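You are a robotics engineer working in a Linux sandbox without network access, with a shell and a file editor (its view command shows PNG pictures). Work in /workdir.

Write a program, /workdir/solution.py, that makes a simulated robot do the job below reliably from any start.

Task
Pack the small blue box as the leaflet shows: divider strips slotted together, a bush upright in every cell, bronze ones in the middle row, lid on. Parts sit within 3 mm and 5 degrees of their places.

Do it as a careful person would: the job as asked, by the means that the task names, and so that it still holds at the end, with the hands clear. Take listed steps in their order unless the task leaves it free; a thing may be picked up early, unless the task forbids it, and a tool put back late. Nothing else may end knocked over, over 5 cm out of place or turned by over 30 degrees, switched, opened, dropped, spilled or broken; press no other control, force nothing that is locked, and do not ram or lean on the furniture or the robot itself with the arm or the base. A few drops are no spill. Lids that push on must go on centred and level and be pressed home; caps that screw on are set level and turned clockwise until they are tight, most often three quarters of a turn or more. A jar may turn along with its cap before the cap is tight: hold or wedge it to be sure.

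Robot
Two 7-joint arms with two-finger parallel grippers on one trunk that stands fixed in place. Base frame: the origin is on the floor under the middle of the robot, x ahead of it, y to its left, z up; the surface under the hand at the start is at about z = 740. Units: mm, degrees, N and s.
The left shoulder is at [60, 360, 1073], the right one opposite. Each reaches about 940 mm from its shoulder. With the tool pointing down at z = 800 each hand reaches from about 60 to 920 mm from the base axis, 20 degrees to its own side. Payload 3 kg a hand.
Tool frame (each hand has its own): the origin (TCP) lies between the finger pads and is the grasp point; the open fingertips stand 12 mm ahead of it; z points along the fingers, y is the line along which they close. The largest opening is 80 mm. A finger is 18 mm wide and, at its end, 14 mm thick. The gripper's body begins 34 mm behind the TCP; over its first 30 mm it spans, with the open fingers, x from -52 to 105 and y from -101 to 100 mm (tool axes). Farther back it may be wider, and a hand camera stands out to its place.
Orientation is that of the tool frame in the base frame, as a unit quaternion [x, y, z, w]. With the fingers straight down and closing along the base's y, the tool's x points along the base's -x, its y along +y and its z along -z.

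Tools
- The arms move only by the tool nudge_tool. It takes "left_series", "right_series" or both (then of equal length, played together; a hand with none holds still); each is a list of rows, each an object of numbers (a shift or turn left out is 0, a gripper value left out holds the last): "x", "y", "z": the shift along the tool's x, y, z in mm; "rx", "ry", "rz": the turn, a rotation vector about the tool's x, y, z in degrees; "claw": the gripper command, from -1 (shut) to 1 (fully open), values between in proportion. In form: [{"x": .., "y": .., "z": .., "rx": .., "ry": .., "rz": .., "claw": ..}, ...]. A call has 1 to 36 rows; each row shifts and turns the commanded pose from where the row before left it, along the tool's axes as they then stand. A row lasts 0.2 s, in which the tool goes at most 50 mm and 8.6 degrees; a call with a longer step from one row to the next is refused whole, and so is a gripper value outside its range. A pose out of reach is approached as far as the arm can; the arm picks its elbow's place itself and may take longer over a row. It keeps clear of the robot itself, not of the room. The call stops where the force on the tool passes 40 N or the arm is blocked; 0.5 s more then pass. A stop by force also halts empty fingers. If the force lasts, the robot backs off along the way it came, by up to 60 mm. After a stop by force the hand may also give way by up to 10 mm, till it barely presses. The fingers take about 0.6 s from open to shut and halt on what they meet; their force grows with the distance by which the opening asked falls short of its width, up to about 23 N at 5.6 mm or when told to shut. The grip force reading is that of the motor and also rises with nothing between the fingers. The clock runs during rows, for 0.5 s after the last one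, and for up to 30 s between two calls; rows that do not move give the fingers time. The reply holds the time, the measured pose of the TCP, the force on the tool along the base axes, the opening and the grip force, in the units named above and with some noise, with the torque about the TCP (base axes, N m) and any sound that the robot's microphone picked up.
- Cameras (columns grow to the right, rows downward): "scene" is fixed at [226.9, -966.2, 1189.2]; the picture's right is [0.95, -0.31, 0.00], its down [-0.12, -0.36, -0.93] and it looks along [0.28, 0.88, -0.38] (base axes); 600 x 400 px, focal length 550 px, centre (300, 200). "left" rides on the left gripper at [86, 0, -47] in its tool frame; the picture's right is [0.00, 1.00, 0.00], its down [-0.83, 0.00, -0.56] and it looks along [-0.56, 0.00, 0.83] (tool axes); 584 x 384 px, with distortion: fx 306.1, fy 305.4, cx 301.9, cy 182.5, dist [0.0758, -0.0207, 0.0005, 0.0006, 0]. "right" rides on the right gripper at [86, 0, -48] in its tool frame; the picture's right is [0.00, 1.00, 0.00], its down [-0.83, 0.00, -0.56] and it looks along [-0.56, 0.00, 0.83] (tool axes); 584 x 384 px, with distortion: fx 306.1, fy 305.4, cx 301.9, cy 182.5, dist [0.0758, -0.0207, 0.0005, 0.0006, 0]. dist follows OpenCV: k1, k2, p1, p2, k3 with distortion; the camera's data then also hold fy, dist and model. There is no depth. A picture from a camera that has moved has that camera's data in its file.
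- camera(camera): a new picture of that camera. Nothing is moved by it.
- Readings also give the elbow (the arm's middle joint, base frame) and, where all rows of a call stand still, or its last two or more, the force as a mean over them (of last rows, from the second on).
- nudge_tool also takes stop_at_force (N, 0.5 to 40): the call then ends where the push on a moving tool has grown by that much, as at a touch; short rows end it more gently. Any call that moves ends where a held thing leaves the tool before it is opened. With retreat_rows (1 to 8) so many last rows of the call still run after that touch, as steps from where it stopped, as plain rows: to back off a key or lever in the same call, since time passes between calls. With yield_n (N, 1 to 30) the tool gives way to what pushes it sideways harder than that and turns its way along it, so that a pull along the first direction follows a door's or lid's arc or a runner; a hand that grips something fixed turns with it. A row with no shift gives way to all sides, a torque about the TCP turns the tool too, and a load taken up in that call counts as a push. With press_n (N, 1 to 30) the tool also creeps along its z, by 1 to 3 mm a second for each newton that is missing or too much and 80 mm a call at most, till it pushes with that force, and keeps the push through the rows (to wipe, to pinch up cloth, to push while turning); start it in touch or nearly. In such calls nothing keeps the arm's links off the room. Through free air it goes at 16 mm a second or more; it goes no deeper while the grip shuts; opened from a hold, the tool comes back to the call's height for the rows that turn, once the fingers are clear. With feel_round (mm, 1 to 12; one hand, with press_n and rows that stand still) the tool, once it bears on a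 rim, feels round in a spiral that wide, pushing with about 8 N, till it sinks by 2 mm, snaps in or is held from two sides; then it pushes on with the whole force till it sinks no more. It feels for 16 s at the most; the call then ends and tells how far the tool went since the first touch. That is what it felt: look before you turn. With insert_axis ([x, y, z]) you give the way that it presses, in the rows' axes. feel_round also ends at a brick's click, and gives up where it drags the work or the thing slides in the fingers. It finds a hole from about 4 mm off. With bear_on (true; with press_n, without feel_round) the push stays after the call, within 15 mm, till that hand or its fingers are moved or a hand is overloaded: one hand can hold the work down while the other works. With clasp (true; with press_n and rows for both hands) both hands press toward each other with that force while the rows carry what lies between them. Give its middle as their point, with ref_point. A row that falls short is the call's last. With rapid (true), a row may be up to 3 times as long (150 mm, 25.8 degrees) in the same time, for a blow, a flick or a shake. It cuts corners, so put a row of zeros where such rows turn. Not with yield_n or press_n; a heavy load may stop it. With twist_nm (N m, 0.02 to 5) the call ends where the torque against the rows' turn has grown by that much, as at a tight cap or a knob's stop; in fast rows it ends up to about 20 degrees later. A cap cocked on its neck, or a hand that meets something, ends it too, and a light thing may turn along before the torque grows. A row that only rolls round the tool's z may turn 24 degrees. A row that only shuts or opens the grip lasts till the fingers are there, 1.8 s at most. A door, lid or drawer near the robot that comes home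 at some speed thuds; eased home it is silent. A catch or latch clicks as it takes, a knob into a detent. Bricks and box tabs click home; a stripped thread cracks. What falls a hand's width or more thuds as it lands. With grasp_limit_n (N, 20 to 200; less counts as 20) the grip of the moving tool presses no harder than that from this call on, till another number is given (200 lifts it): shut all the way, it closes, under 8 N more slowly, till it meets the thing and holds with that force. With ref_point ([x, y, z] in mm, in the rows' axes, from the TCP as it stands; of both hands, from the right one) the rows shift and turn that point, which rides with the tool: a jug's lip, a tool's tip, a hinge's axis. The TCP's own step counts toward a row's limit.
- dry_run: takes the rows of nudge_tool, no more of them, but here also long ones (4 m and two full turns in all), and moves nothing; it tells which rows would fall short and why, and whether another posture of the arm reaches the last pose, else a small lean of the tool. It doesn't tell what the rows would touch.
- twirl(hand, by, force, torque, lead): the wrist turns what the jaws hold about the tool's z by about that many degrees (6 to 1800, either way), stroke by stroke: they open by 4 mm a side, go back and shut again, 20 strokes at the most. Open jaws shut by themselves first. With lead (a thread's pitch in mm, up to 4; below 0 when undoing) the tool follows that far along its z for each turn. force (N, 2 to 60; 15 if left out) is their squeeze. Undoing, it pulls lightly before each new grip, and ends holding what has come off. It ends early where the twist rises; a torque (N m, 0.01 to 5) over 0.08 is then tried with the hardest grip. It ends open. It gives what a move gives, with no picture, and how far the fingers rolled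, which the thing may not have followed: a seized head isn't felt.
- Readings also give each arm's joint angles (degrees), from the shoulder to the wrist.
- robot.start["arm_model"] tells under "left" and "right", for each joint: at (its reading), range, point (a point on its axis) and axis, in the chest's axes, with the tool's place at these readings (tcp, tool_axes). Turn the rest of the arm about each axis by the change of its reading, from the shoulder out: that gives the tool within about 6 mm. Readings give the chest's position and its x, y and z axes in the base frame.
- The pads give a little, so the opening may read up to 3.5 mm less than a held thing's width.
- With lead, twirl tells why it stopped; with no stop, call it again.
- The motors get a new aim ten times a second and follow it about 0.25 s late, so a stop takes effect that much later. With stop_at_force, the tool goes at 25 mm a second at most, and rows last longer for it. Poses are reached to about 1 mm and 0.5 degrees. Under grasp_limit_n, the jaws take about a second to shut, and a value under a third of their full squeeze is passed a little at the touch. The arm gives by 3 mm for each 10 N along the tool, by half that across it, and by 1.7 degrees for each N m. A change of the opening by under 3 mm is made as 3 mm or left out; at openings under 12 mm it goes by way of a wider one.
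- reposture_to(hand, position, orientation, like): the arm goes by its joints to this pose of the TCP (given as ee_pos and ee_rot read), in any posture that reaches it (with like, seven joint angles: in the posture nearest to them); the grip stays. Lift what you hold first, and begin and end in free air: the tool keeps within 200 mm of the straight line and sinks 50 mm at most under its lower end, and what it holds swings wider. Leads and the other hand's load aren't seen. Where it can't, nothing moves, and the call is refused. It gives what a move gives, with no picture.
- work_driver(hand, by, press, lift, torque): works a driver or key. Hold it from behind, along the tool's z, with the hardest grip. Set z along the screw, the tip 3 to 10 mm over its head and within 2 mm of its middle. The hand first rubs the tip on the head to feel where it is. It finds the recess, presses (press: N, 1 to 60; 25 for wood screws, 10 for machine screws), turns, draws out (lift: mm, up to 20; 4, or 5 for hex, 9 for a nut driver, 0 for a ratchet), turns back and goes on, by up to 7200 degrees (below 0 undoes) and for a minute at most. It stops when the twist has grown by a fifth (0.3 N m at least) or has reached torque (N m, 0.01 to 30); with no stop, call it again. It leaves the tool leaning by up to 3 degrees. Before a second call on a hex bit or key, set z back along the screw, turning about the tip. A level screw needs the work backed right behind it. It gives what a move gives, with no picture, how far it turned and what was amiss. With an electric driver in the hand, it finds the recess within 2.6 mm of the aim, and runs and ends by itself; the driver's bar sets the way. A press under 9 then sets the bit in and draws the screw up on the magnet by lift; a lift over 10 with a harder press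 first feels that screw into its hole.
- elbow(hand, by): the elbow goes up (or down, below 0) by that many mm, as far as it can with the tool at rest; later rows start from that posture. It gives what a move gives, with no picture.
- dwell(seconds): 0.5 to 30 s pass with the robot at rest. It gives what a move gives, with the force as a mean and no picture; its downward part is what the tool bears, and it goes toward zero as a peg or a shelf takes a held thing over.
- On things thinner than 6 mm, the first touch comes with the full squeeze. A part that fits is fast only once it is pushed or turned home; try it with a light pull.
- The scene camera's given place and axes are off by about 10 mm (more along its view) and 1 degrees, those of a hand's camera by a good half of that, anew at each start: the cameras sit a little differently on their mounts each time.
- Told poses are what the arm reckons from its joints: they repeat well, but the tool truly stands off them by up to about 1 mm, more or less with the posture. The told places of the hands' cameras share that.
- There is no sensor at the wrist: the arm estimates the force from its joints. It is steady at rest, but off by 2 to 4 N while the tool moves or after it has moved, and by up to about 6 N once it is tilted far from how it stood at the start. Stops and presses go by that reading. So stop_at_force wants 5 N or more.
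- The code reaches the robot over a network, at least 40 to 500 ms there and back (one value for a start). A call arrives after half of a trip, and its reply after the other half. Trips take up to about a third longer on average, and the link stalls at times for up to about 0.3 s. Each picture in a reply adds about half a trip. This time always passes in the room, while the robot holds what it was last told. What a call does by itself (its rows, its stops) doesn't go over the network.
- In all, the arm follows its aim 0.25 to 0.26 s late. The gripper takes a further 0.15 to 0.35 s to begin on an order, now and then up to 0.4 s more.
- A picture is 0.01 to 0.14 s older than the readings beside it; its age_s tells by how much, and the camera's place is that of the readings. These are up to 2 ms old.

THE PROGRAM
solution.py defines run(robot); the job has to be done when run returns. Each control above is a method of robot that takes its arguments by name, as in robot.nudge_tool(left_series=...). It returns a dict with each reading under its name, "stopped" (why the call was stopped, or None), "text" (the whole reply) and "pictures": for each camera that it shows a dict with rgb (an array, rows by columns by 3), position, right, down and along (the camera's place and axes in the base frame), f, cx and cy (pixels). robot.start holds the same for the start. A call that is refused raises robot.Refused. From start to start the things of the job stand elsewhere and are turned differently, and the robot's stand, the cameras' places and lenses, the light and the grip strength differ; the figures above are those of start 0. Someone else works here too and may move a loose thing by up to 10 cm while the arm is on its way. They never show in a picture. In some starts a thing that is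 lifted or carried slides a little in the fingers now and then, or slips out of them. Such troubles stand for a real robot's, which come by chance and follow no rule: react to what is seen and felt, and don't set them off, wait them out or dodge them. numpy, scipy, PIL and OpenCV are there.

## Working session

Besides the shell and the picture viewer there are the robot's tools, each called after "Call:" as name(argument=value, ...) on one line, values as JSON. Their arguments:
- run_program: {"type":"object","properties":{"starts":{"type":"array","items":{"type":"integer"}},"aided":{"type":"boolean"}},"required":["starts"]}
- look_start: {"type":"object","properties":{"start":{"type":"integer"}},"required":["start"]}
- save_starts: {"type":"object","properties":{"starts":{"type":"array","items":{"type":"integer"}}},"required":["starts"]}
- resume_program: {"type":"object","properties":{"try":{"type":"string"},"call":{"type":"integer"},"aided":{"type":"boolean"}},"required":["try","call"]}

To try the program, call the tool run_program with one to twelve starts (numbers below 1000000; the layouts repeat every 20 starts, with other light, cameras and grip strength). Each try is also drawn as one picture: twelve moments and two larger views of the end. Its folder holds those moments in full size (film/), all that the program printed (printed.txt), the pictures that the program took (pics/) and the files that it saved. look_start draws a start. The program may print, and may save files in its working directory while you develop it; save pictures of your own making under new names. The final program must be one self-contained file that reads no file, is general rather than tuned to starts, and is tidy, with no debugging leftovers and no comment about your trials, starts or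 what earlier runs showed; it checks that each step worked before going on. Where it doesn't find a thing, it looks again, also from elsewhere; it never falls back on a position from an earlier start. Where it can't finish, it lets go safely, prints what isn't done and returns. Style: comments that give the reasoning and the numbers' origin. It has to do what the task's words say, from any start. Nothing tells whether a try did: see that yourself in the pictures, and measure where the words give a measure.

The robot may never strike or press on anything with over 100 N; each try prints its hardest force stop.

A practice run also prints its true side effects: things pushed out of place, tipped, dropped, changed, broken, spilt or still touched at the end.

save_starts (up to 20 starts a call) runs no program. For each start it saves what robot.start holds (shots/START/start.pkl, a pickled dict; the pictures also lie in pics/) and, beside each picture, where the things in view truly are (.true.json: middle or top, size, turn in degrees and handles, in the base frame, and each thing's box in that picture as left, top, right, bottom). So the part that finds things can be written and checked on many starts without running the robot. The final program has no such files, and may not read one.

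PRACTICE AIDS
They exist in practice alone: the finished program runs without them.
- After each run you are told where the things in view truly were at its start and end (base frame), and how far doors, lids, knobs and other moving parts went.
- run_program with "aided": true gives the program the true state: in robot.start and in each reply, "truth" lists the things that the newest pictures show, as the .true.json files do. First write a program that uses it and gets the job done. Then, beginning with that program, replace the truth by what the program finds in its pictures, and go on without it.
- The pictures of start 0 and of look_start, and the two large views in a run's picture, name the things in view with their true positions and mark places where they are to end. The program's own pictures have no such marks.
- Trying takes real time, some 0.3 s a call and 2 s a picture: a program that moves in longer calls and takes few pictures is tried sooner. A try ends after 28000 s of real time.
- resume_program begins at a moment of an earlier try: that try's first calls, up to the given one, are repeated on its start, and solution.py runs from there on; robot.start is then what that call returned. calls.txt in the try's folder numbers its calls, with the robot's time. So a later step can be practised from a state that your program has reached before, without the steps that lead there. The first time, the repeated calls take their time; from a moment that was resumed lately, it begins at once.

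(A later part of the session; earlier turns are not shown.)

```bash
cd /workdir && cat dev/p3.py
```

```text
# ---------------------------------------------------------------------------- arms

# Corners of the gripper's body with its camera, in the tool frame (from the task).
HAND = np.array([[x, y, z] for x in (-52, 105) for y in (-101, 101) for z in (-34, -64)])
FINGERTIP = 12.0          # ahead of the TCP
CLEAR = TABLE + 110       # with the TCP this high, whatever it holds clears all on the bench


class Arm:
    """One arm, moved to absolute poses."""

    def __init__(self, robot, name):
        self.robot, self.name = robot, name
        self.side = 1 if name == "left" else -1
        self.shoulder = np.array([60.0, self.side * 360.0, 1073.0])
        self.camera_error = Pose(np.zeros(3), np.eye(3))
        self.balance, self.table = np.ones(3), TABLE
        self.read(robot.start)
        self.aim = self.pose      # rows count from the commanded pose, not from the measured one
        self.mounts = []
        self.note_mount(View(robot.start["pictures"][name], self))

    def read(self, reply):
        self.pose = Pose(reply[self.name + "_ee_pos"],
                         Rotation.from_quat(reply[self.name + "_ee_rot"]).as_matrix())
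        self.opening = reply[self.name + "_gripper_width"]
        self.force = np.array(reply[self.name + "_ft_force"])

    def note_mount(self, view):
        """The camera's told place on the hand; the median evens out the readings' rounding."""
        self.mounts.append(self.pose.inverse() * view.told)
        first = self.mounts[0].R
        self.mount = Pose(np.median([m.p for m in self.mounts], 0), first @ rotvec(
            np.median([as_rotvec(first.T @ m.R) for m in self.mounts], 0)))

    def look(self):
        view = View(self.robot.camera(camera=self.name)["pictures"][self.name], self)
        self.note_mount(view)
        return view

    def wrist(self, pose):
        """The last joint's turn from the middle of its range (164 degrees to either side)."""
        return wrap(tool_yaw(pose) - bearing(pose.p - self.shoulder) + 45 * self.side)

    def slack(self, pose):
        """How far, in mm or degrees, a pose is from the limits of the arm's reach.

        By the arm model, the wrist lies 207 behind the TCP and 88 beside the tool's axis, and
        the elbow lets it be 213 to 719 from the shoulder.
        """
        axis = pose.R[:, 2]
        back = self.shoulder - (pose.p - 207 * axis)
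        along = back @ axis
        stretch = np.hypot(np.linalg.norm(back - along * axis) - 88, along)
        return min(710 - stretch, stretch - 220, 152 - abs(self.wrist(pose)))

    def path(self, start, goal, step):
        """Poses a row apart; the hand turns the way round that its last joint allows."""
        yaws = [bearing(p.p - self.shoulder) + self.wrist(p) - 45 * self.side
                for p in (start, goal)]
        first, last = (turn("z", -yaw) @ p.R for yaw, p in zip(yaws, (start, goal)))
        tip, spin, shift = as_rotvec(first.T @ last), yaws[1] - yaws[0], goal.p - start.p
        count = int(max(np.linalg.norm(shift) / step, (abs(spin) + np.linalg.norm(tip)) / 8)) + 1
        return [Pose(start.p + t * shift, turn("z", yaws[0] + t * spin) @ first @ rotvec(t * tip))
                for t in np.arange(1, count + 1) / count]

    def move(self, *goals, opening=None, step=45.0, **options):
        """Go through the goals in straight lines. Returns False if a force stopped the move."""
        poses = [self.aim]
        for goal in goals:
            # A row of rest at each corner keeps the lagging arm from cutting it.
            poses += self.path(poses[-1], goal, step) + [goal]
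        for first in range(0, len(poses) - 1, 36):
            part, rows = poses[first:first + 37], []
            for a, b in zip(part, part[1:]):
                shift = a.inverse() * b
                rows.append(dict(zip(("x", "y", "z", "rx", "ry", "rz"),
                                     map(float, [*shift.p, *as_rotvec(shift.R)]))))
                if opening is not None:
                    rows[-1]["claw"] = opening / 40 - 1
            reply = self.robot.nudge_tool(**{self.name + "_series": rows}, **options)
            self.read(reply)
            if reply["stopped"]:
                straight = np.linalg.norm(as_rotvec(part[0].R.T @ part[-1].R)) < 2
                self.aim = Pose(self.pose.p, part[-1].R if straight else self.pose.R)
                return False
            # The readings scatter by 0.5 mm; leaning on them a little stops any drift.
            error = part[-1].inverse() * self.pose
            self.aim = part[-1].nudged([*0.4 * error.p, *0.3 * as_rotvec(error.R)])
        return True

    def go(self, *goals, opening=None, step=45.0):
        """A move through free air, which has to arrive."""
        for _ in range(2):
            if not self.move(*goals, opening=opening, step=step):
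                raise Setback(f"the {self.name} arm was stopped on its way")
            goals = goals[-1:]
            if np.linalg.norm(self.pose.p - goals[0].p) < 1.5:
                return
        if np.linalg.norm(self.pose.p - goals[0].p) > 4:
            raise Setback(f"the {self.name} arm fell short")

    def travel(self, goal, opening=None):
        """Up to a safe height if need be, across, and down to the goal."""
        rise, sink = CLEAR - self.aim.p[2], CLEAR - goal.p[2]
        self.go(*[self.aim.raised(rise)] * int(rise > 3), *[goal.raised(sink)] * int(sink > 3),
                goal, opening=opening)

    def lower(self, goal, force=8.0):
        """Down to the goal, feeling for a touch. Returns how far above it the hand stopped."""
        if self.move(goal, step=3.0, stop_at_force=force):
            return 0.0
        return max(self.pose.p[2] - goal.p[2], 0.0)

    def lift(self, by):
        self.go(self.aim.raised(by), step=15.0)

    def grip(self, opening):
        row = {"claw": opening / 40 - 1}
        for _ in range(3):
            reply = self.robot.nudge_tool(**{self.name + "_series": [row]})
            self.read(reply)
            if not reply["stopped"]:
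                break
            self.aim = self.pose
        return self.opening

    def park(self):
        self.travel(tool_pose([580, self.side * 480, 1000], 0))


# ---------------------------------------------------------------------------- the job

def box_place(x, y, height, yaw=0.0):
    return Pose.flat(x, y, FLOOR + height, yaw)


# The leaflet's order; places are in the box's frame.
STRIP_PLACES = ([("long", box_place(0, y * PITCH, STRIP_HEIGHT)) for y in (-0.5, 0.5)]
                + [("short", box_place(x * PITCH, 0, STRIP_HEIGHT, 90)) for x in (0, -1, 1)])
BUSH_PLACES = [("steel" if y else "bronze", box_place(x * PITCH, y * PITCH, BUSH_HEIGHT))
               for y in (0, -1, 1) for x in (-1.5, 1.5, -0.5, 0.5)]
LID_PLACE = Pose.flat(0, 0, BOX[2] - SKIRT, 0)

STRIP_DEPTH = 20.0        # the fingertips reach this far down a strip, 3 short of the rack
BUSH_DEPTH = 19.0         # as deep as the fingertip goes into the bore, in case it slides
BUSH_DROP = BUSH_DEPTH - 6.5    # a seated bush stands 8 above the strips, which stop the finger
PINCH = 14.4              # from a bush's axis to the middle between fingers that pinch its wall
NARROW = 14.0             # the opening with which a finger fits into a bore or between strips


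def spun(pose, degrees):
    return pose.nudged([0, 0, 0, 0, 0, degrees])


def strip_grip(kind):
    """The tool in a strip's frame. A long one is taken off-centre, so that its end is in view."""
    return tool_pose([-15.0 * (kind == "long"), 0, FINGERTIP - STRIP_DEPTH], 0)


def bush_grip(side, pitch=0.0):
    """The tool in a bush's frame, pinching its wall on the +y or -y side."""
    return tool_pose([0, side * PINCH, FINGERTIP - BUSH_DEPTH], 0, pitch)


def lid_grip(yaw, pitch=0.0):
    return tool_pose([0, 0, HANDLE_TOP + FINGERTIP - 13.0], yaw, pitch)


def finger_sides(place):
    """The directions from a cell's middle in which there is room for the outer finger.

    Toward a corner where four cells meet, it passes between the neighbouring bushes.
    """
    return [d for d in (45, 135, 225, 315)
            if (np.abs(place.p + 31 * heading(d))[:2] < BOX[:2] / 2 - 20).all()]


class Job:
    def __init__(self, robot):
        self.left, self.right = Arm(robot, "left"), Arm(robot, "right")
        self.active = None
        self.box = self.rack = self.lid = self.bench = None
        self.strips, self.bushes = [], []

    # ------------------------------------------------------------------------ getting about

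    def use(self, arm):
        """One hand works at a time; the other waits at its side."""
        if self.active not in (None, arm):
            self.active.park()
        self.active = arm
        return arm

    def slack(self, arm, pose):
        """Room to spare at a pose and above it: in the arm's reach and to the leaflet."""
        above = Pose(at(pose.p, max(CLEAR, pose.p[2])), pose.R)
        return min(arm.slack(pose), arm.slack(above), self.bench.leaflet_gap(pose(HAND)) - 5)

    def best(self, arm, poses):
        """Of the poses within reach, that with fair room for which the wrist turns least."""
        def merit(pose):
            return min(self.slack(arm, pose), 25) - abs(arm.wrist(pose) - arm.wrist(arm.aim)) / 30

        return max((pose for pose in poses if self.slack(arm, pose) > 0), key=merit, default=None)

    @staticmethod
    def facing(point, yaw, pitch, distance):
        """The tool pose from which the camera has a point in its clear upper middle."""
        pose = tool_pose(point, yaw, pitch)
        return Pose(pose(-np.array([86, 0, -47]) - distance * np.array([-0.48, 0, 0.877])), pose.R)

    def look_at(self, arm, point, distance, yaw=None):
        yaw = bearing(point - arm.shoulder) if yaw is None else yaw
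        for pitch in (10, 0, 20, -12):
            for swing in (0, 20, -20, 45, -45, 90, -90, 180):
                pose = self.facing(point, yaw + swing, pitch, distance)
                if self.slack(arm, pose) > 0:
                    self.use(arm).travel(pose)
                    return arm.look()
        raise Setback("no place to look from")

    # ------------------------------------------------------------------------ finding things

    def sweep(self):
        """Twelve overlapping pictures of the bench, from 300 above it."""
        rows = ((430, 25), (570, 25), (700, 15))
        views = []
        for arm, columns in ((self.left, (90, 330)), (self.right, (-130, -400))):
            self.use(arm)
            for y, way in zip(columns, (1, -1)):
                for x, pitch in rows[::way]:
                    arm.travel(tool_pose([x, y, 1030], 0, pitch), opening=80.0)
                    views.append(arm.look())
            balance(arm, views[-6:])
        return views

    def calibrate(self, arm, sweep):
        """Look at the box from four sides and tilts to learn the camera's true seat."""
        self.use(arm)
        middle, views = at(self.box.p, TABLE + 30), []
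        ahead = bearing(middle - arm.shoulder) - 45 * arm.side
        for swing, pitch in ((-110, 0), (-35, -12), (35, 20), (110, 0)):
            poses = [self.facing(middle, ahead + swing * share, pitch + more, 200)
                     for share in (1, 0.7, 0.4) for more in (0, -10, -20)]
            pose = next((pose for pose in poses if self.slack(arm, pose) > 0), None)
            if pose is not None:
                arm.travel(pose)
                views.append(arm.look())
        box = calibrate(arm, views + [view for view in sweep if view.arm is arm], self.box)
        if box is None:
            raise Setback("the pictures of the box don't agree")
        self.box = box

    def on_bench(self, bush):
        inside = np.abs(self.box.local(at(bush.middle, TABLE))[:2]) < BOX[:2] / 2
        return not inside.all() and apart(bush.middle, self.rack.p) > 95 and self.bench.leaflet_gap(at(bush.middle, TABLE)) > 0

    def sight_bushes(self, view, low, high):
        found = spot_bushes(view, low, high, view.arm.table + BUSH_HEIGHT)
        return [bush for bush in found if self.on_bench(bush)]

    def take_stock(self, views):
        self.rack = spot_rack(views, self.bench)
        self.strips = strips_in_rack(views, self.rack)
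        self.lid = spot_lid(views, self.bench)
        sightings = []
        for view in views:
            x, y = view.camera.p[:2]
            sightings += self.sight_bushes(view, (x - 170, y - 260), (x + 270, y + 260))
        self.bushes = merge_bushes(sightings)

    def survey(self):
        views = self.sweep()
        self.bench, self.box = Bench(views), spot_box(views)
        if self.box is None:
            raise Setback("the box wasn't found")
        for arm in (self.right, self.left):
            self.calibrate(arm, views)
        self.take_stock(views)
        self.views = views

    def see_box(self, *views, hidden=()):
        """Measure the box in pictures taken above it."""
        box = fit_box(views, self.box, hidden=hidden)
        if box is None:
            raise Setback("the box isn't where it was")
        self.box = box

    # ------------------------------------------------------------------------ strips

    def pick_strip(self, kind):
        """Take a strip of that kind from the rack; returns its pose in the tool frame."""
        arm, grip = self.use(self.left), strip_grip(kind)
        guess = next((pose for found, pose in self.strips if found == kind), None)
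        if guess is None:
            raise Setback(f"no {kind} strip was found")
        guess = Pose(at(guess.p, arm.table + RACK_TOP), guess.R)
        tool = self.best(arm, [spun(guess, d) * grip for d in (0, 180)])
        arm.travel(Pose(at(guess.p, TABLE + 150), tool.R).nudged([25, 0, 0, 0, 0, 0]), NARROW)
        view = arm.look()
        rack = centre_rack(view, self.rack)
        strip = None if rack is None else fit_strip(view, kind, tool * grip.inverse())
        if strip is None:
            raise Setback(f"the {kind} strip isn't where it was")
        strip = strip.nudged([strip.local(rack.p)[0], 0, 0, 0, 0, 0])
        self.rack = rack
        tool = strip * grip
        arm.go(tool.raised(STRIP_DEPTH + 8))
        if arm.lower(tool) > 3:
            raise Setback("a finger met the strip's top")
        self.strips = [(k, pose) for k, pose in self.strips if apart(pose.p, guess.p) > 1]
        if not 1.0 < arm.grip(0) < 5:
            raise Setback("the fingers missed the strip")
        held = arm.pose.inverse() * strip
        arm.lift(50)
        return grip.inverse()

    def set_strip(self, kind, place):
        arm = self.left
        held = self.pick_strip(kind)
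        tool = self.best(arm, [spun(self.box * place, d) * held.inverse() for d in (0, 180)])
        place = self.box.inverse() * tool * held
        arm.travel(tool.raised(85))
        view = arm.look()
        self.see_box(view, hidden=[(view.tool * held)(strip_body(kind))])
        arm.go((self.box * place * held.inverse()).raised(50))
        if arm.opening < 1:
            raise Setback("the strip isn't in the fingers")
        near = arm.look()
        held = held_strip(near, kind, held) or held
        self.see_box(view, near, hidden=[(v.tool * held)(strip_body(kind)) for v in (view, near)])
        tool = self.box * place * held.inverse()
        arm.go(tool.raised(46))
        if arm.lower(tool.raised(0.5)) > 8:
            raise Setback("the strip didn't go in")
        arm.grip(NARROW)
        arm.lift(90)
        view = arm.look()
        self.see_box(view)
        strip = fit_strip(view, kind, self.box * place, (8, 3))
        if strip is None:
            raise Setback("the strip isn't in its place")

    # ------------------------------------------------------------------------ bushes

    def find_bush(self, arm, bush):
        """Look at a bush from above and bring the list up to date. Returns it, or None."""
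        view = self.look_at(arm, at(bush.middle, TABLE + BUSH_HEIGHT), 170, tool_yaw(arm.aim))
        return self.refresh(view, bush)

    def refresh(self, view, bush):
        seen = self.sight_bushes(view, bush.middle - 130, bush.middle + 130)
        self.bushes = merge_bushes(seen) + [
            old for old in self.bushes if old is not bush
            and all(apart(old.middle, new.middle) > 2 * BUSH_IN for new in seen)]
        return next((new for new in self.bushes if apart(new.middle, bush.middle) < 12), None)

    def finger_room(self, bush, tool):
        """The gap between the outer finger, opened narrowly, and whatever stands near."""
        side = np.sign(tool.local(at(bush.middle, tool.p[2]))[1])
        finger = tool([[x, -side * y, FINGERTIP] for x in (-9, 0, 9) for y in (7, 15, 23)])
        gaps = [np.linalg.norm(finger[:, :2] - other.middle, axis=1).min() - BUSH_OUT
                for other in self.bushes if other is not bush]
        beyond = np.maximum(np.abs(self.box.local(finger)[:, :2]) - BOX[:2] / 2, 0)
        return min([*gaps, np.linalg.norm(beyond, axis=1).min()])

    def bush_pick(self, arm, bush, grips):
        """The best tool pose for taking a bush by one of the grips, and that grip; or None."""
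        rim = at(bush.middle, arm.table + BUSH_HEIGHT)
        options = []
        for grip in grips:
            for yaw in range(-180, 180, 15):
                tool = Pose.flat(*rim, yaw) * grip
                room = min(self.slack(arm, tool), 2 * (self.finger_room(bush, tool) - 3))
                if room > 0:
                    options.append((min(room, 25) - abs(arm.wrist(tool) - arm.wrist(arm.aim)) / 30,
                                    tool, grip))
        return max(options, key=lambda option: option[0])[1:] if options else None

    def pick_bush(self, arm, bush, tool, grip):
        self.use(arm).travel(tool.raised(80), NARROW)
        seen = self.refresh(arm.look(), bush)
        if seen is None or seen.kind != bush.kind:
            raise Setback("a bush isn't where it was")
        tool = Pose(tool.p + at(seen.middle - bush.middle, 0), tool.R)
        arm.go(tool.raised(BUSH_DEPTH + 8))
        if arm.lower(tool) > 2:
            raise Setback("a finger met the bush's rim")
        self.bushes.remove(seen)
        if not 3.5 < arm.grip(0) < 12:
            raise Setback("the fingers missed the bush")
        arm.lift(30)
        return grip.inverse()

    def cell_tool(self, arm, box, place, grip):
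        """The tool pose that sets a bush, held by that grip, into a cell; or None."""
        return self.best(arm, [box * spun(place, d - bearing(grip.p)) * grip
                               for d in finger_sides(place)])

    def free_spot(self, arm, near, avoid):
        """The nearest bare place on the bench that the right hand reaches with ease."""
        spots = Grid((self.bench.near + 50, -520), (self.bench.back - 70, 120), 15.0)
        spots = spots.points(arm.table).reshape(-1, 3)
        for spot in sorted(spots, key=lambda spot: apart(spot, near)):
            if (all(apart(spot, bush.middle) > 70 for bush in self.bushes)
                    and all((np.abs(box.local(spot)[:2]) > BOX[:2] / 2 + 45).any() for box in avoid)
                    and all(apart(spot, thing.p) > 160 for thing in (self.rack, self.lid) if thing)
                    and 350 < apart(spot, self.right.shoulder) < 740):
                yield spot

    def shift_bush(self, bush, avoid):
        """Stand a bush on a better place, leaning the hand if it is too far or too near."""
        for pitch in (0, 8, -8, 15, -15):
            pick = self.bush_pick(self.right, bush, [bush_grip(side, pitch) for side in (-1, 1)])
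            if pick is not None:
                break
        else:
            raise Setback("a bush is out of reach")
        arm, grip = self.right, pick[1]
        self.pick_bush(arm, bush, *pick)
        for spot in self.free_spot(arm, bush.middle, avoid):
            tool = self.best(arm, [Pose.flat(*spot, yaw).raised(BUSH_HEIGHT) * grip
                                   for yaw in range(-180, 180, 15)])
            if tool is not None:
                arm.travel(tool.raised(15))
                arm.lower(tool.raised(0.5))
                arm.grip(NARROW)
                arm.lift(30)
                self.bushes.append(Bush(spot[:2], bush.quality, bush.tint))
                return
        raise Setback("no room on the bench")

    def set_bush(self, kind, place):
        arm = self.use(self.right)
        grips = [grip for grip in (bush_grip(-1), bush_grip(1))
                 if self.cell_tool(arm, self.box, place, grip)]
        bushes = sorted((bush for bush in self.bushes if bush.kind == kind),
                        key=lambda bush: apart(bush.middle, self.box.p))
        if not bushes:
            raise Setback(f"no {kind} bush was found")
        for bush in bushes:
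            pick = self.bush_pick(arm, bush, grips)
            if pick is not None:
                break
        else:
            self.shift_bush(bushes[0], [self.box])
            return self.set_bush(kind, place)
        held = self.pick_bush(arm, bush, *pick)
        tool = self.cell_tool(arm, self.box, place, pick[1])
        place = self.box.inverse() * tool * held
        arm.travel(tool.raised(75))
        view = arm.look()
        if arm.opening < 2:
            raise Setback("the bush isn't in the fingers")
        held_bush(view, held)
        self.see_box(view, hidden=[(view.tool * held)(bush_body())])
        tool = self.box * place * held.inverse()
        arm.go(tool.raised(58))
        if arm.lower(tool.raised(BUSH_DROP)) > 6:
            raise Setback("the bush didn't go in")
        arm.grip(NARROW)
        arm.lift(70)
        view = arm.look()
        self.see_box(view)
        rim = (self.box * place).p
        if not any(apart(bush.middle, rim) < 4 for bush in spot_bushes(view, rim - 45, rim + 45, rim[2])):
            raise Setback("the bush isn't in its cell")

    # ------------------------------------------------------------------------ box and lid

    def box_slack(self, box):
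        """The least room that the hands have in packing the box if it stands there."""
        def room(arm, poses):
            return max(self.slack(arm, box * pose) for pose in poses)

        rooms = [room(self.left, [spun(place, d) * strip_grip(kind) for d in (0, 180)])
                 for kind, place in STRIP_PLACES]
        rooms += [room(self.right, [spun(place, d - 90 * side) * bush_grip(side)
                                    for d in finger_sides(place) for side in (-1, 1)])
                  for _, place in BUSH_PLACES]
        return min(*rooms, room(self.left, [LID_PLACE * lid_grip(d) for d in (0, 180)]))

    def bring_box_near(self):
        """If the hands can't reach all of the box, slide it by a wall, no farther than needed."""
        if self.box_slack(self.box) > 3:
            return
        corners = np.array([[x, y, 0] for x in (-0.5, 0, 0.5) for y in (-0.5, 0, 0.5)]) * BOX

        def way(shift):
            return [Pose(self.box.p + t * shift, self.box.R) for t in np.linspace(0, 1, 6)]

        def in_way(shift):
            return [bush for bush in self.bushes if any(
                (np.abs(box.local(at(bush.middle, TABLE))[:2]) < BOX[:2] / 2 + BUSH_OUT + 6).all()
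                for box in way(shift)[1:])]

        def allowed(shift):
            points = way(shift)[-1](corners)
            return (min(map(self.bench.margin, points)) > 5
                    and all((np.abs(thing.local(points)[:, :2]) > size + 12).any(1).all()
                            for thing, size in ((self.rack, np.array([86, 70])), (self.lid, LID / 2))
                            if thing)
                    and self.box_slack(way(shift)[-1]) > 8)

        shifts = [r * heading(d) for r in range(15, 200, 15) for d in range(0, 360, 15)]
        shifts.sort(key=lambda shift: np.linalg.norm(shift) + 25 * len(in_way(shift)))
        shift = next(filter(allowed, shifts), None)
        if shift is None:
            raise GiveUp("the box can't be brought within reach")
        for bush in in_way(shift):
            self.shift_bush(bush, way(shift))
        arm = self.use(self.right)
        self.see_box(self.look_at(arm, at(self.box.p, TABLE + 30), 220))
        # Fingers straddle a wall between its guides: mid-way on a short wall, 22 off on a long one.
        x, y = (BOX[:2] - WALL) / 2
        walls = [(sx * x, 0, 90) for sx in (-1, 1)] + [
            (sx * PITCH / 2, sy * y, 0) for sx in (-1, 1) for sy in (-1, 1)]
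        tools = [self.box * tool_pose([x, y, BOX[2]], yaw + d) for x, y, yaw in walls for d in (0, 180)]

        def merit(tool):
            moved = Pose(tool.p + shift, tool.R)
            gap = min((apart(bush.middle, tool.p) for bush in self.bushes), default=99) - 46
            return min(self.slack(arm, tool), self.slack(arm, moved), gap)

        tool = max(tools, key=merit)
        if merit(tool) < 0:
            raise GiveUp("no wall of the box can be gripped")
        arm.travel(tool.raised(20), NARROW)
        if arm.lower(tool) > 3:
            raise Setback("a finger met the box's wall")
        arm.grip(0)
        arm.move(Pose(tool.p + shift, tool.R), step=5.0, stop_at_force=15)
        self.box = Pose(self.box.p + at(arm.pose.p - tool.p, 0), self.box.R)
        arm.grip(NARROW)
        arm.lift(40)
        for arm in (self.right, self.left):
            self.calibrate(arm, [])
        self.take_stock(self.views)

    def set_lid(self):
        arm = self.use(self.left)
        if self.lid is None:
            raise Setback("the lid wasn't found")
        lid = fit_lid([self.look_at(arm, self.lid.p + 20 * UP, 170)],
                      Pose(at(self.lid.p, arm.table), self.lid.R))
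        if lid is None:
            raise Setback("the lid isn't where it was")
        grips = [lid_grip(yaw, pitch) for pitch in (0, 8, -8, 15, -15)
                 for yaw in ((0, 180, 90, 270) if pitch == 0 else (90, 270))]
        for grip in grips:
            goal = self.best(arm, [spun(self.box * LID_PLACE, d) * grip for d in (0, 180)])
            if goal is not None and self.slack(arm, lid * grip) > 0:
                break
        else:
            raise GiveUp("the lid is out of reach")
        width = 2 * np.abs(handle_body() @ grip.R[:, 1] * [1]).max()
        arm.travel((lid * grip).raised(60), width + 16)
        lid = fit_lid([arm.look()], lid)
        if lid is None:
            raise Setback("the lid isn't where it was")
        arm.go((lid * grip).raised(20))
        if arm.lower(lid * grip) > 3:
            raise Setback("a finger met the lid's handle")
        arm.look()
        arm.grip(0)
        arm.look()
        arm.lift(30)
        held = grip.inverse()
        place = self.box.inverse() * goal * held
        arm.travel(goal.raised(70))
        view = arm.look()
        self.see_box(view, hidden=[(view.tool * held)(handle_body())])
        tool = self.box * place * held.inverse()
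        arm.go(tool.raised(SKIRT + 6))
        arm.look()
        arm.lower(tool.raised(-5))
        arm.look()
        arm.grip(width + 16)
        arm.lift(70)
        arm.look()
        self.look_at(arm, at(self.box.p, TABLE + 30), 200, self.box.yaw + 90)

    def persist(self, step, *args):
        for _ in range(2):
            try:
                return step(*args)
            except Setback as setback:
                print("Setback:", setback)
                arm = self.active
                arm.look()
                if 1 < arm.opening < 10:
                    raise GiveUp("still holding")
                arm.lift(60)
                arm.look()
                self.views = self.sweep()
                self.box = fit_box([v for v in self.views if v.arm is self.right], spot_box(self.views) or self.box) or self.box
                self.take_stock(self.views)
        raise GiveUp("too many setbacks")

    def run(self):
        self.survey()
        self.persist(self.bring_box_near)
        for kind, place in STRIP_PLACES:
            self.persist(self.set_strip, kind, place)
        for kind, place in BUSH_PLACES:
            if any(b.kind == kind for b in self.bushes):
                try:
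                    self.persist(self.set_bush, kind, place)
                except GiveUp:
                    if 1 < self.right.opening < 12:
                        raise
        self.persist(self.set_lid)
        self.left.park()


def run(robot):
    job = Job(robot)
    try:
        job.run()
    except (GiveUp, Setback) as reason:
        print("Not finished:", reason)
```

```bash
cd /workdir && cat dev/tail.py dev/stray.py dev/vw.py dev/x_drop.py
```

```text
# ==== DEV TAIL
import pickle as _pk, sys as _sys, traceback as _tb, time as _time
np.set_printoptions(precision=1, suppress=True, linewidth=200)
_LOG = open("log.txt", "w"); _V = []; _T = [0.0]
def _log(*a): print("%6.1f" % _T[0], *a, file=_LOG); _LOG.flush()
def _who():
    f = _sys._getframe(2); o = []
    while f and len(o) < 3:
        if f.f_code.co_name not in ("w", "go", "move", "<listcomp>", "<genexpr>"): o.append(f.f_code.co_name)
        f = f.f_back
    return "<".join(o)
def _ps(p):
    if isinstance(p, Pose): return "P%s r%s" % (p.p, Rotation.from_matrix(p.R).as_euler("ZYX", degrees=True))
    return str(p)[:200]
class _Rob:
    def __init__(s, r): s.r = r; s.start = r.start; s.Refused = r.Refused; s.truth = None
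    def camera(s, **k):
        r = s.r.camera(**k); s.pic = r["pictures"][k["camera"]]; s.truth = r.get("truth"); return r
    def __getattr__(s, n):
        def f(**k):
            r = getattr(s.r, n)(**k); _T[0] = r.get("time_s", _T[0])
            h = k.get("hand") or ("left" if "left_series" in k else "right")
            rows = k.get(h + "_series", [])
            if h + "_ee_pos" in r:
                _log(" ", h[0].upper(), _who(), len(rows), np.array(r[h + "_ee_pos"]), "w", r[h + "_gripper_width"], "F", np.array(r[h + "_ft_force"]), "q", np.round(r[h + "_joint angles"]).astype(int), "STOP" if r["stopped"] else "")
            for l in r["text"].split("\n"):
                if l.strip() and not l.startswith(("left_", "right_", "chest", "time_s", "truth")) and "joints allow" not in l: _log("     >>", l[:300])
            return r
        return f
_look = Arm.look
def _look2(s):
    v = _look(s)
    pic = dict(s.robot.pic); pic["rgb"] = cv2.imencode(".png", pic["rgb"])[1]
    _V.append(dict(who=_who(), h=s.name, pic=pic, opening=s.opening, err=(s.camera_error.p, s.camera_error.R), mount=(s.mount.p, s.mount.R), table=s.table, balance=s.balance, truth=s.robot.truth, t=_T[0]))
    _log("LOOK", len(_V) - 1, s.name, _who()); return v
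Arm.look = _look2
_fit = Fit.__init__; _F = []
def _fit2(s, *a, **k): _fit(s, *a, **k); _F.append(s)
Fit.__init__ = _fit2
def _wrapfn(n):
    f = globals()[n]
    def w(*a, **k):
        del _F[:]; r = f(*a, **k)
        _log("   ", n, _ps(r), *(["x", _F[-1].x, "share %.2f n %d" % (_F[-1].share, _F[-1].count)] if _F else [])); return r
    globals()[n] = w
for _n in ("fit_box", "calibrate", "fit_strip", "held_strip", "held_bush", "held_lid", "fit_lid", "centre_rack", "spot_box", "spot_rack"):
    if _n in globals(): _wrapfn(_n)
_stock = Job.take_stock
def _stock2(s, *a, **k):
    r = _stock(s, *a, **k)
    _log("STOCK", [(b.kind[0], *np.round(b.middle).astype(int).tolist(), round(b.tint, 2)) for b in s.bushes], [k for k, p in s.strips], _ps(s.lid), vars(s.bench)); return r
Job.take_stock = _stock2
def _exc(s, *a): Exception.__init__(s, *a); _log("!!!", type(s).__name__, *a)
Setback.__init__ = _exc; GiveUp.__init__ = _exc
_run = run
def run(robot):
    t = _time.time()
    try: _run(_Rob(robot))
    except Exception: _log(_tb.format_exc()); print(_tb.format_exc()[-600:])
    _pk.dump(_V, open("views.pkl", "wb")); print("t", _T[0], "real", round(_time.time() - t), "looks", len(_V))
class Stray:
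    """A fallen bush in any attitude: its centre and its axis, which points level or upward."""

    def __init__(self, centre, axis):
        self.centre, self.axis = centre, axis if axis[2] >= 0 else -axis

    @property
    def tilt(self):
        return np.degrees(np.arccos(self.axis[2]))


def tube_edges():
    """What shows of a bush whose z leans toward the eye and whose x points to it."""
    half = BUSH_HEIGHT / 2 - 0.5
    far = Edges.circle(BUSH_OUT, -half, 1, 24)
    front = far.points[:, 0] > 0
    return Edges.join(
        [Edges.circle(radius, half, 1, 20) for radius in (BUSH_OUT, BUSH_IN)]
        + [Edges(far.points[front], far.along[front], far.outward[front])]
        + [Edges.line([0, y, 3 - half], [0, y, half - 3], [0, y, 0], 4.0)
           for y in (-BUSH_OUT, BUSH_OUT)])


TUBE_EDGES = tube_edges()


def tube_axes(centre, axes, eye):
    """For each axis, the frame in which TUBE_EDGES are the edges seen from the eye."""
    axes = axes * np.where(axes @ (eye - centre) < 0, -1, 1)[:, None]
    across = np.cross(axes, eye - centre)
    across /= np.linalg.norm(across, axis=1)[:, None] + 1e-9
    return np.stack([np.cross(across, axes), across, axes], -1)


def edge_maps(view):
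    """For each of 8 directions, how clearly an edge runs that way near each pixel (0 to 1)."""
    image = cv2.GaussianBlur(np.log(view.rgb + 15), (0, 0), 0.8)
    du, dv = (cv2.Sobel(image, -1, *order) / 8 for order in ((1, 0), (0, 1)))
    doubled = ((du + 1j * dv) ** 2).mean(-1)
    strength, clear = np.minimum(np.sqrt(np.abs(doubled)) / 0.04, 1), view.clear()
    maps = []
    for k in range(8):
        along = np.maximum(-np.cos(np.angle(doubled) - k * np.pi / 4), 0) ** 2
        spread = cv2.GaussianBlur(cv2.dilate(strength * along, np.ones((3, 3))), (0, 0), 1.2)
        maps.append(np.pad(np.where(clear, spread, 0.25), 1, constant_values=0.25))
    return np.array(maps, np.float32)


def rank_strays(views, maps, middle, heights, axes):
    """The best of all bushes on a 3 mm raster within 21 mm of a place, and its score."""
    steps = np.arange(-21.0, 22, 3)
    centres = np.array([[middle[0] + x, middle[1] + y, z]
                        for x in steps for y in steps for z in heights])
    middle = centres.mean(0)
    total, count = np.zeros((len(centres), len(axes))), 0
    for view, layers in zip(views, maps):
        if view.sees(middle[None])[0]:
            frames = tube_axes(middle, axes, view.camera.p)
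            points, ahead = (view.project(middle + p @ frames.transpose(0, 2, 1)) for p in
                             (TUBE_EDGES.points, TUBE_EDGES.points + TUBE_EDGES.along))
            run = ahead - points
            layer = np.round(np.arctan2(run[..., 1], run[..., 0]) * 8 / np.pi).astype(int) % 8
            # Nearby, the bush looks the same but for its size.
            size = view.camera.local(middle)[2] / view.camera.local(centres)[:, 2]
            u, v = ((view.project(centres)[:, i, None, None] + 1.5 + size[:, None, None]
                     * (points - view.project(middle))[..., i]).astype(np.int32)
                    .clip(0, layers.shape[2 - i] - 1) for i in (0, 1))
            total += layers[layer, v, u].mean(-1)
            count += 1
    place, axis = np.unravel_index(total.argmax(), total.shape)
    return total.max() / max(count, 2), Stray(centres[place], axes[axis])


def fit_stray(views, guess):
    def moved(x):
        first = tube_axes(guess.centre, guess.axis[None], guess.centre + [0.6, 0.8, 0.3])[0]
        return Stray(guess.centre + x[:3], first @ rotvec([x[3], x[4], 0]) @ UP)

    def place(x, view):
        stray = moved(x)
        return Pose(stray.centre, tube_axes(stray.centre, stray.axis[None], view.camera.p)[0])

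    fit = Fit(views, place, lambda eye: TUBE_EDGES, any_border, [0] * 5, [3, 3, 3, 8, 8],
              (6, 4, 3, 2), snug=1.2)
    return fit.share, moved(fit.x)


LEVEL_AXES = np.array([heading(a) for a in range(0, 180, 12)])
ALL_AXES = np.vstack([LEVEL_AXES] + [
    [turn("z", a) @ turn("y", tilt) @ UP
     for a in np.arange(0, 360, 360 / max(1, round(24 * np.sin(np.radians(tilt)))))]
    for tilt in (0, 15, 35, 52, 70)])
import sys,pickle,json,time,os
sys.path.insert(0,'dev')
exec(open('dev/p1.py').read()+open('dev/p2.py').read()+open('dev/p3.py').read())
from mont import mont
np.set_printoptions(precision=2,suppress=True,linewidth=170)
class FA: pass
def views(run):
    o=[]
    for d in pickle.load(open(f'runs/{run}/views.pkl','rb')):
        a=FA(); a.name=d['h']; a.opening=d['opening']; a.camera_error=Pose(*d['err']); a.mount=Pose(*d['mount']); a.table=d['table']; a.balance=d['balance']
        p=dict(d['pic']); p['rgb']=cv2.imdecode(p['rgb'],1); v=View(p,a); v.who=d['who']; v.t=d['t']; v.i=len(o)
        t=d['truth']; v.truth=(t['things'] if isinstance(t,dict) else t) or []; o.append(v)
    # sweep and calibration pictures get the arm's first finished calibration
    for h in('left','right'):
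        later=[v for v in o if v.arm.name==h and not v.who.startswith(('sweep','calibrate'))]
        for v in o:
            if later and v.arm.name==h and v.i<later[0].i:
                w=later[0].arm; v.arm.camera_error,v.arm.table,v.arm.balance,v.arm.mount=w.camera_error,w.table,w.balance,w.mount
    return o
def bgr(v): 
    im=v.raw[:,:,::-1].copy(); cv2.putText(im,'%d %s'%(v.i,v.who[:30]),(5,15),0,.5,(0,255,255)); return im
def dots(im,v,P,c=(0,0,255)):
    for q in v.project(P).reshape(-1,2):
        if np.abs(q).max()<2000: cv2.circle(im,(int(round(q[0])),int(round(q[1]))),1,c,-1)
    return im
if __name__=='__main__' and len(sys.argv)>1 and sys.argv[0].endswith('vw.py'):
    ims=[]
    for a in sys.argv[1:]:
        r,ii=a.split(':'); V=views(r.replace('_','_start')); ims+=[bgr(V[int(i)]) for i in ii.split(',')]
    mont(ims,cols=3 if len(ims)>4 or len(ims)==3 else 2,s=.8 if len(ims)>6 else 1)

def _exp(self):
    self.survey()
    self.persist(self.bring_box_near)
    for kind, place in STRIP_PLACES: self.persist(self.set_strip, kind, place)
    rng = np.random.default_rng(int(self.box.p[0] * 100))
    arm = self.right
    for kind, place in BUSH_PLACES[:rng.choice([1, 4, 5, 6, 7])]:
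        if any(b.kind == kind for b in self.bushes): self.persist(self.set_bush, kind, place)
    def drop_views(point, dist):
        ahead = bearing(point - arm.shoulder) + 45
        for swing in (-120, -40, 40, 120):
            self.look_at(arm, point, dist, ahead + swing)
    n = 0
    for bush in sorted(self.bushes, key=lambda b: rng.random()):
        if n >= 5: break
        bush = min(self.bushes, key=lambda b: apart(b.middle, bush.middle))
        pick = self.bush_pick(arm, bush, [bush_grip(-1), bush_grip(1)])
        if pick is None: continue
        try: self.pick_bush(arm, bush, *pick)
        except Setback: arm.lift(60); continue
        if n < 3: aim = self.box([(-55, 55, 0)[n] + rng.uniform(-25, 25), rng.uniform(-55, 55), 0])
        else: aim = list(self.free_spot(arm, np.array([560, -330]), [self.box]))[int(rng.integers(20))]
        way = heading(bearing(aim - arm.aim.p))
        start = tool_pose(at(aim - way * 110, 838 if n < 3 else 870), tool_yaw(arm.aim) + rng.uniform(-20, 20), 0 if n < 3 else 35)
        if self.slack(arm, start) < 0: start = tool_pose(start.p, bearing(start.p - arm.shoulder), 0 if n < 3 else -20)
        try:
            arm.travel(start)
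            d = start.R.T @ way * 20
            rows = [dict(x=float(d[0]), y=float(d[1]), z=float(d[2])) for _ in range(7)]; rows[3]["claw"] = 10 / 40 - 1
            arm.read(arm.robot.nudge_tool(right_series=rows)); arm.aim = arm.pose
        except Setback: arm.aim = arm.pose
        arm.lift(50); arm.grip(80)
        _log("DROP", n, aim)
        if n >= 2: drop_views(at(self.box.p, TABLE + 40) if n == 2 else at(aim, TABLE + 20), 190)
        n += 1
    arm.travel(tool_pose([600, -100, 900], 0))
    arm.read(arm.robot.elbow(hand="right", by=300))
    arm.read(arm.robot.elbow(hand="right", by=-150)); arm.aim = arm.pose
    arm.travel(tool_pose([380, -450, 900], 0)); arm.travel(tool_pose([600, -400, 950], 0))
    try: arm.read(arm.robot.reposture_to(hand="right", position=[580, -480, 1000], orientation=[0, 1, 0, 0], like=[-13, 15, 0, 110, 0, 55, -13]))
    except arm.robot.Refused as e: _log("REFUSED", e)
Job.run = _exp
```

View /workdir/start0/pics/000_scene.png

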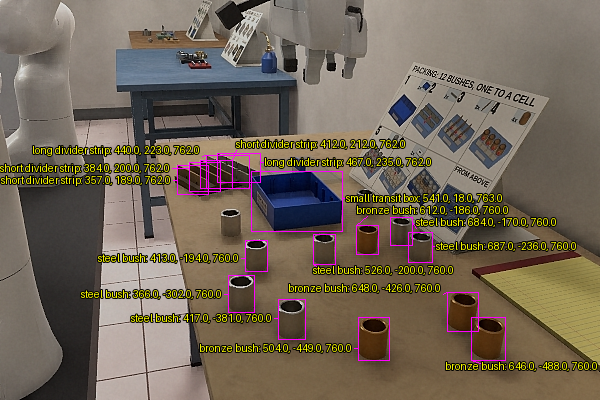

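```bash
cd /workdir && ls runs && grep -v '^ *[0-9.]*   [LR] ' runs/008_start1/log.txt | cut -c1-190 | head -150
```

```text
002_start0
003_start0
004_start0
004_start1
004_start10
004_start3
004_start5
004_start8
005_start0
005_start1
005_start3
006_start0
006_start1
006_start5
007_start0
007_start1
007_start2
007_start3
007_start4
007_start5
008_start0
008_start1
008_start10
008_start4
008_start5
008_start6
008_start7
008_start9
009_start0
010_start0
010_start1
010_start10
010_start11
010_start12
010_start13
010_start3
010_start7
011_start12
012_start12
   2.3 LOOK 0 left sweep<survey<run
   4.8 LOOK 1 left sweep<survey<run
   7.1 LOOK 2 left sweep<survey<run
  10.2 LOOK 3 left sweep<survey<run
  12.5 LOOK 4 left sweep<survey<run
  14.9 LOOK 5 left sweep<survey<run
  19.5 LOOK 6 right sweep<survey<run
  22.1 LOOK 7 right sweep<survey<run
  24.4 LOOK 8 right sweep<survey<run
  28.1 LOOK 9 right sweep<survey<run
  30.4 LOOK 10 right sweep<survey<run
  33.0 LOOK 11 right sweep<survey<run
  33.0     spot_box P[507.7 -61.3 740. ] r[24.2  0.   0. ]
  37.3 LOOK 12 right calibrate<survey<run
  41.2 LOOK 13 right calibrate<survey<run
  46.3 LOOK 14 right calibrate<survey<run
  50.4 LOOK 15 right calibrate<survey<run
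  50.4     calibrate P[507.4 -62.8 740.2] r[23.9  0.   0. ] x [507.4 -62.8 740.2  23.9  -6.4   1.7 -11.3  -0.3  -0.3  -0.2] share 0.99 n 1612
  63.5 LOOK 16 left calibrate<survey<run
  67.3 LOOK 17 left calibrate<survey<run
  71.5 LOOK 18 left calibrate<survey<run
  75.7 LOOK 19 left calibrate<survey<run
  75.7     calibrate P[506.  -63.1 739.8] r[23.9  0.   0. ] x [506.  -63.1 739.8  23.9   0.8   3.9  -0.7   0.    0.   -0.4] share 0.95 n 1412
  75.7     spot_rack P[515.  228.4 740. ] r[-87.   0.   0.]
  75.7     fit_lid P[697.1 252.5 739.8] r[95.9  0.   0. ] x [697.1 252.5  95.9] share 0.95 n 379
  75.7 STOCK [('s', 505, -412, 0.08), ('s', 501, 123, 0.11), ('b', 703, -23, 0.45), ('b', 627, -465, 0.44), ('b', 720, -349, 0.44), ('b', 663, -359, 0.43), ('s', 695, -150, 0.11), ('s', 486,
  88.2 LOOK 20 left pick_strip<set_strip<persist
  88.2     centre_rack P[514.  247.3 740. ] r[-87.   0.   0.]
  88.2     fit_strip P[545.4 230.  777.8] r[-86.8   0.    0. ] x [0.4 0.2] share 0.86 n 234
 100.1 LOOK 21 left set_strip<persist<run
 100.1     fit_box P[505.1 -63.4 739.8] r[23.9  0.   0. ] x [505.1 -63.4  23.9] share 1.00 n 149
 102.1 LOOK 22 left set_strip<persist<run
 102.1     held_strip P[-14.1  -0.4  -9. ] r[ 179.9   -0.5 -180. ] x [ 0.4 -0.4  1.   0.5  0.1] share 0.92 n 173
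 102.1     fit_box P[506.2 -63.  739.8] r[23.9  0.   0. ] x [506.2 -63.   23.9] share 0.88 n 260
 112.3 LOOK 23 left set_strip<persist<run
 112.3     fit_box P[504.7 -64.  739.8] r[23.7  0.   0. ] x [504.7 -64.   23.7] share 1.00 n 137
 112.3     fit_strip P[513.6 -84.4 775.3] r[-156.    0.    0.] x [0.3 0.3] share 1.00 n 272
 116.0 LOOK 24 left pick_strip<set_strip<persist
 116.0     centre_rack P[514.  247.3 740. ] r[-87.   0.   0.]
 116.0     fit_strip P[574.9 231.5 777.8] r[-86.9   0.    0. ] x [0.  0.1] share 0.87 n 237
 128.8 LOOK 25 left set_strip<persist<run
 128.8     fit_box P[505.4 -63.7 739.8] r[23.8  0.   0. ] x [505.4 -63.7  23.8] share 0.99 n 149
 130.8 LOOK 26 left set_strip<persist<run
 130.8     held_strip P[-14.   -0.3  -9.7] r[ 179.9   -1.  -180. ] x [ 0.2 -0.3  1.7  1.   0.1] share 0.90 n 166
 130.8     fit_box P[505.4 -63.7 739.8] r[23.7  0.   0. ] x [505.4 -63.7  23.7] share 0.97 n 287
 141.1 LOOK 27 left set_strip<persist<run
 141.1     fit_box P[504.7 -64.7 739.8] r[23.5  0.   0. ] x [504.7 -64.7  23.5] share 0.90 n 125
 141.1     fit_strip P[496.1 -45.  775.3] r[-156.2    0.     0. ] x [0.6 0.3] share 1.00 n 272
 144.6 LOOK 28 left pick_strip<set_strip<persist
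 144.6     centre_rack P[514.  247.3 740. ] r[-87.   0.   0.]
 144.6     fit_strip P[454.5 225.2 777.8] r[-86.8   0.    0. ] x [-0.6  0.2] share 0.73 n 182
 156.6 LOOK 29 left set_strip<persist<run
 156.6     fit_box P[504.5 -64.8 739.8] r[23.7  0.   0. ] x [504.5 -64.8  23.7] share 0.78 n 164
 158.5 LOOK 30 left set_strip<persist<run
 158.5     held_strip P[ 1.8 -0.6 -9. ] r[-180.    -0.7  180. ] x [-0.8 -0.6  1.   0.7 -0. ] share 0.57 n 97
 158.5     fit_box P[504.9 -64.7 739.8] r[23.7  0.   0. ] x [504.9 -64.7  23.7] share 0.57 n 209
 169.3 LOOK 31 left set_strip<persist<run
 169.3     fit_box P[505.  -66.2 739.8] r[23.7  0.   0. ] x [505.  -66.2  23.7] share 0.69 n 145
 169.3     fit_strip P[505.1 -66.1 775.3] r[-66.   0.   0.] x [0.1 0.3] share 0.99 n 246
 172.7 LOOK 32 left pick_strip<set_strip<persist
 172.7     centre_rack P[514.  247.3 740. ] r[-87.   0.   0.]
 172.7     fit_strip P[484.3 226.8 777.8] r[-86.7   0.    0. ] x [-0.7  0.3] share 0.80 n 198
 185.0 LOOK 33 left set_strip<persist<run
 185.0     fit_box P[505.4 -66.5 739.8] r[23.6  0.   0. ] x [505.4 -66.5  23.6] share 0.90 n 147
 186.9 LOOK 34 left set_strip<persist<run
 186.9     held_strip P[ 1.6 -0.6 -8.7] r[-179.9   -1.   180. ] x [-1.1 -0.6  0.7  1.  -0.1] share 0.54 n 92
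 186.9     fit_box P[505.4 -66.4 739.8] r[23.7  0.   0. ] x [505.4 -66.4  23.7] share 0.80 n 231
 197.1 LOOK 35 left set_strip<persist<run
 197.1     fit_box P[505.8 -68.1 739.8] r[24.2  0.   0. ] x [505.8 -68.1  24.2] share 0.94 n 154
 197.1     fit_strip P[465.8 -86.  775.3] r[-65.9   0.    0. ] x [ 0.1 -0.1] share 0.98 n 243
 200.6 LOOK 36 left pick_strip<set_strip<persist
 200.6     centre_rack P[514.  247.3 740. ] r[-87.   0.   0.]
 200.6     fit_strip P[514.  228.3 777.8] r[-86.7   0.    0. ] x [-1.   0.3] share 0.80 n 198
 212.4 LOOK 37 left set_strip<persist<run
 212.4     fit_box P[506.  -68.3 739.8] r[24.3  0.   0. ] x [506.  -68.3  24.3] share 0.95 n 163
 214.4 LOOK 38 left set_strip<persist<run
 214.4     held_strip P[ 1.9 -0.6 -8.9] r[-180.    -0.8  180. ] x [-0.9 -0.6  0.9  0.8 -0. ] share 0.56 n 95
 214.4     fit_box P[505.9 -68.4 739.8] r[24.3  0.   0. ] x [505.9 -68.4  24.3] share 0.86 n 259
 224.3 LOOK 39 left set_strip<persist<run
 224.3     fit_box P[506.5 -70.3 739.8] r[24.5  0.   0. ] x [506.5 -70.3  24.5] share 0.99 n 171
 224.3     fit_strip P[546.3 -52.2 775.3] r[-65.4   0.    0. ] x [-0.3  0.2] share 1.00 n 247
 233.9 LOOK 40 right pick_bush<set_bush<persist
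 246.1 LOOK 41 right set_bush<persist<run
 246.1     held_bush P[ -0.  -14.6  -6.9] r[ 180.    -0.3 -179.7] x [ 0.  -0.2 -0.1  0.3  0.3] share 0.78 n 29
 246.1     fit_box P[507.7 -69.8 740.2] r[24.2  0.   0. ] x [507.7 -69.8  24.2] share 0.99 n 167
 256.1 LOOK 42 right set_bush<persist<run
 256.1     fit_box P[507.5 -70.  740.2] r[24.3  0.   0. ] x [507.5 -70.   24.3] share 1.00 n 181
 259.6 LOOK 43 right pick_bush<set_bush<persist
 272.6 LOOK 44 right set_bush<persist<run
 272.6     held_bush P[-0.7 14.2 -7.3] r[-180.    -0.2  179.9] x [ 0.7 -0.2  0.3 -0.1  0.2] share 0.97 n 29
 272.6     fit_box P[507.6 -70.4 740.2] r[24.1  0.   0. ] x [507.6 -70.4  24.1] share 1.00 n 102
 282.5 LOOK 45 right set_bush<persist<run
 282.5     fit_box P[507.9 -70.5 740.2] r[24.3  0.   0. ] x [507.9 -70.5  24.3] share 1.00 n 127
 286.2 LOOK 46 right pick_bush<set_bush<persist
 298.4 LOOK 47 right set_bush<persist<run
 298.4     held_bush None x [ 1.2 -1.2 -1.  -0.  -0.1] share 0.07 n 2
 298.4     fit_box P[508.1 -70.5 740.2] r[24.3  0.   0. ] x [508.1 -70.5  24.3] share 1.00 n 165
 304.6      >> stopped in row 17 (right hand): the force on the tool changed by as much as was asked; the commanded pose now lies on the row's line, as far along as the tool got
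 308.2 LOOK 48 right set_bush<persist<run
 308.2     fit_box P[508.  -70.5 740.2] r[24.3  0.   0. ] x [508.  -70.5  24.3] share 1.00 n 181
 311.8 LOOK 49 right pick_bush<set_bush<persist
 323.8 LOOK 50 right set_bush<persist<run
 323.8     held_bush P[  0.2 -14.4  -7.3] r[ 180.    -0.2 -179.8] x [-0.2 -0.   0.3  0.2  0.2] share 0.89 n 32
 323.8     fit_box P[508.3 -69.8 740.2] r[24.4  0.   0. ] x [508.3 -69.8  24.4] share 0.98 n 128
 333.6 LOOK 51 right set_bush<persist<run
 333.6     fit_box P[508.  -69.9 740.2] r[24.4  0.   0. ] x [508.  -69.9  24.4] share 0.99 n 157
 336.6 LOOK 52 right pick_bush<set_bush<persist
 348.4 LOOK 53 right set_bush<persist<run
 348.4     held_bush P[  0.1 -14.5  -7.2] r[ 180.    -0.1 -179.7] x [-0.1 -0.1  0.2  0.3  0.1] share 0.86 n 32
 348.4     fit_box P[507.8 -70.6 740.2] r[24.4  0.   0. ] x [507.8 -70.6  24.4] share 0.99 n 114
 358.5 LOOK 54 right set_bush<persist<run
 358.5     fit_box P[508.  -70.4 740.2] r[24.3  0.   0. ] x [508.  -70.4  24.3] share 1.00 n 149
 361.1 LOOK 55 right pick_bush<set_bush<persist
 374.3 LOOK 56 right set_bush<persist<run
 374.3     held_bush P[ -0.  -14.2  -6.3] r[ 180.    -0.2 -179.8] x [ 0.   0.2 -0.7  0.2  0.2] share 0.94 n 34
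 374.3     fit_box P[508.1 -70.4 740.2] r[24.2  0.   0. ] x [508.1 -70.4  24.2] share 0.99 n 92
 384.5 LOOK 57 right set_bush<persist<run
 384.5     fit_box P[508.5 -70.4 740.2] r[24.2  0.   0. ] x [508.5 -70.4  24.2] share 1.00 n 119
 387.0 LOOK 58 right pick_bush<set_bush<persist
 398.1 LOOK 59 right set_bush<persist<run
 398.1     held_bush P[  0.9 -14.6  -6.4] r[ 180.    -0.1 -179.8] x [-0.9 -0.2 -0.6  0.2  0.1] share 0.95 n 38
 398.1     fit_box P[508.2 -70.1 740.2] r[24.3  0.   0. ] x [508.2 -70.1  24.3] share 1.00 n 173
 408.5 LOOK 60 right set_bush<persist<run
 408.5     fit_box P[508.2 -70.4 740.2] r[24.3  0.   0. ] x [508.2 -70.4  24.3] share 1.00 n 188
 411.5 LOOK 61 right pick_bush<set_bush<persist
 424.7 LOOK 62 right set_bush<persist<run
 424.7     held_bush P[ 0.3 14.3 -6.7] r[180.    0.  179.8] x [-0.3 -0.1 -0.3 -0.2 -0. ] share 1.00 n 33
 424.7     fit_box P[508.  -70.1 740.2] r[24.3  0.   0. ] x [508.  -70.1  24.3] share 0.97 n 168
 435.0 LOOK 63 right set_bush<persist<run
 435.0     fit_box P[508.2 -69.8 740.2] r[24.3  0.   0. ] x [508.2 -69.8  24.3] share 0.96 n 179
 438.1 LOOK 64 right pick_bush<set_bush<persist
 450.0 LOOK 65 right set_bush<persist<run
 450.0     held_bush P[ 0.1 14.3 -6.2] r[180.    0.  179.8] x [-0.1 -0.1 -0.8 -0.2 -0. ] share 0.78 n 25
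 450.0     fit_box P[507.9 -69.9 740.2] r[24.4  0.   0. ] x [507.9 -69.9  24.4] share 0.86 n 147
 459.8 LOOK 66 right set_bush<persist<run
 459.8     fit_box P[508.  -69.8 740.2] r[24.4  0.   0. ] x [508.  -69.8  24.4] share 1.00 n 198
 463.6 LOOK 67 right pick_bush<set_bush<persist
 475.5 LOOK 68 right set_bush<persist<run
 475.5     held_bush P[ 0.4 14.3 -6.5] r[-180.    -0.   179.9] x [-0.4 -0.1 -0.5 -0.1  0. ] share 0.94 n 31
 475.5     fit_box P[507.8 -70.1 740.2] r[24.3  0.   0. ] x [507.8 -70.1  24.3] share 0.63 n 68
 485.9 LOOK 69 right set_bush<persist<run
 485.9     fit_box P[508.  -70.2 740.2] r[24.3  0.   0. ] x [508.  -70.2  24.3] share 0.70 n 89
 490.3 LOOK 70 right pick_bush<set_bush<persist
 508.0 LOOK 71 right set_bush<persist<run
 508.0     held_bush P[  0.3 -14.7  -6.3] r[-180.     0.1 -179.6] x [-0.3 -0.3 -0.7  0.4 -0.1] share 0.74 n 28
 508.0     fit_box P[507.5 -69.9 740.2] r[24.3  0.   0. ] x [507.5 -69.9  24.3] share 1.00 n 117
 518.0 LOOK 72 right set_bush<persist<run
 518.0     fit_box P[507.6 -69.9 740.2] r[24.3  0.   0. ] x [507.6 -69.9  24.3] share 1.00 n 145
 522.1 LOOK 73 right pick_bush<set_bush<persist
 534.3 LOOK 74 right set_bush<persist<run
```

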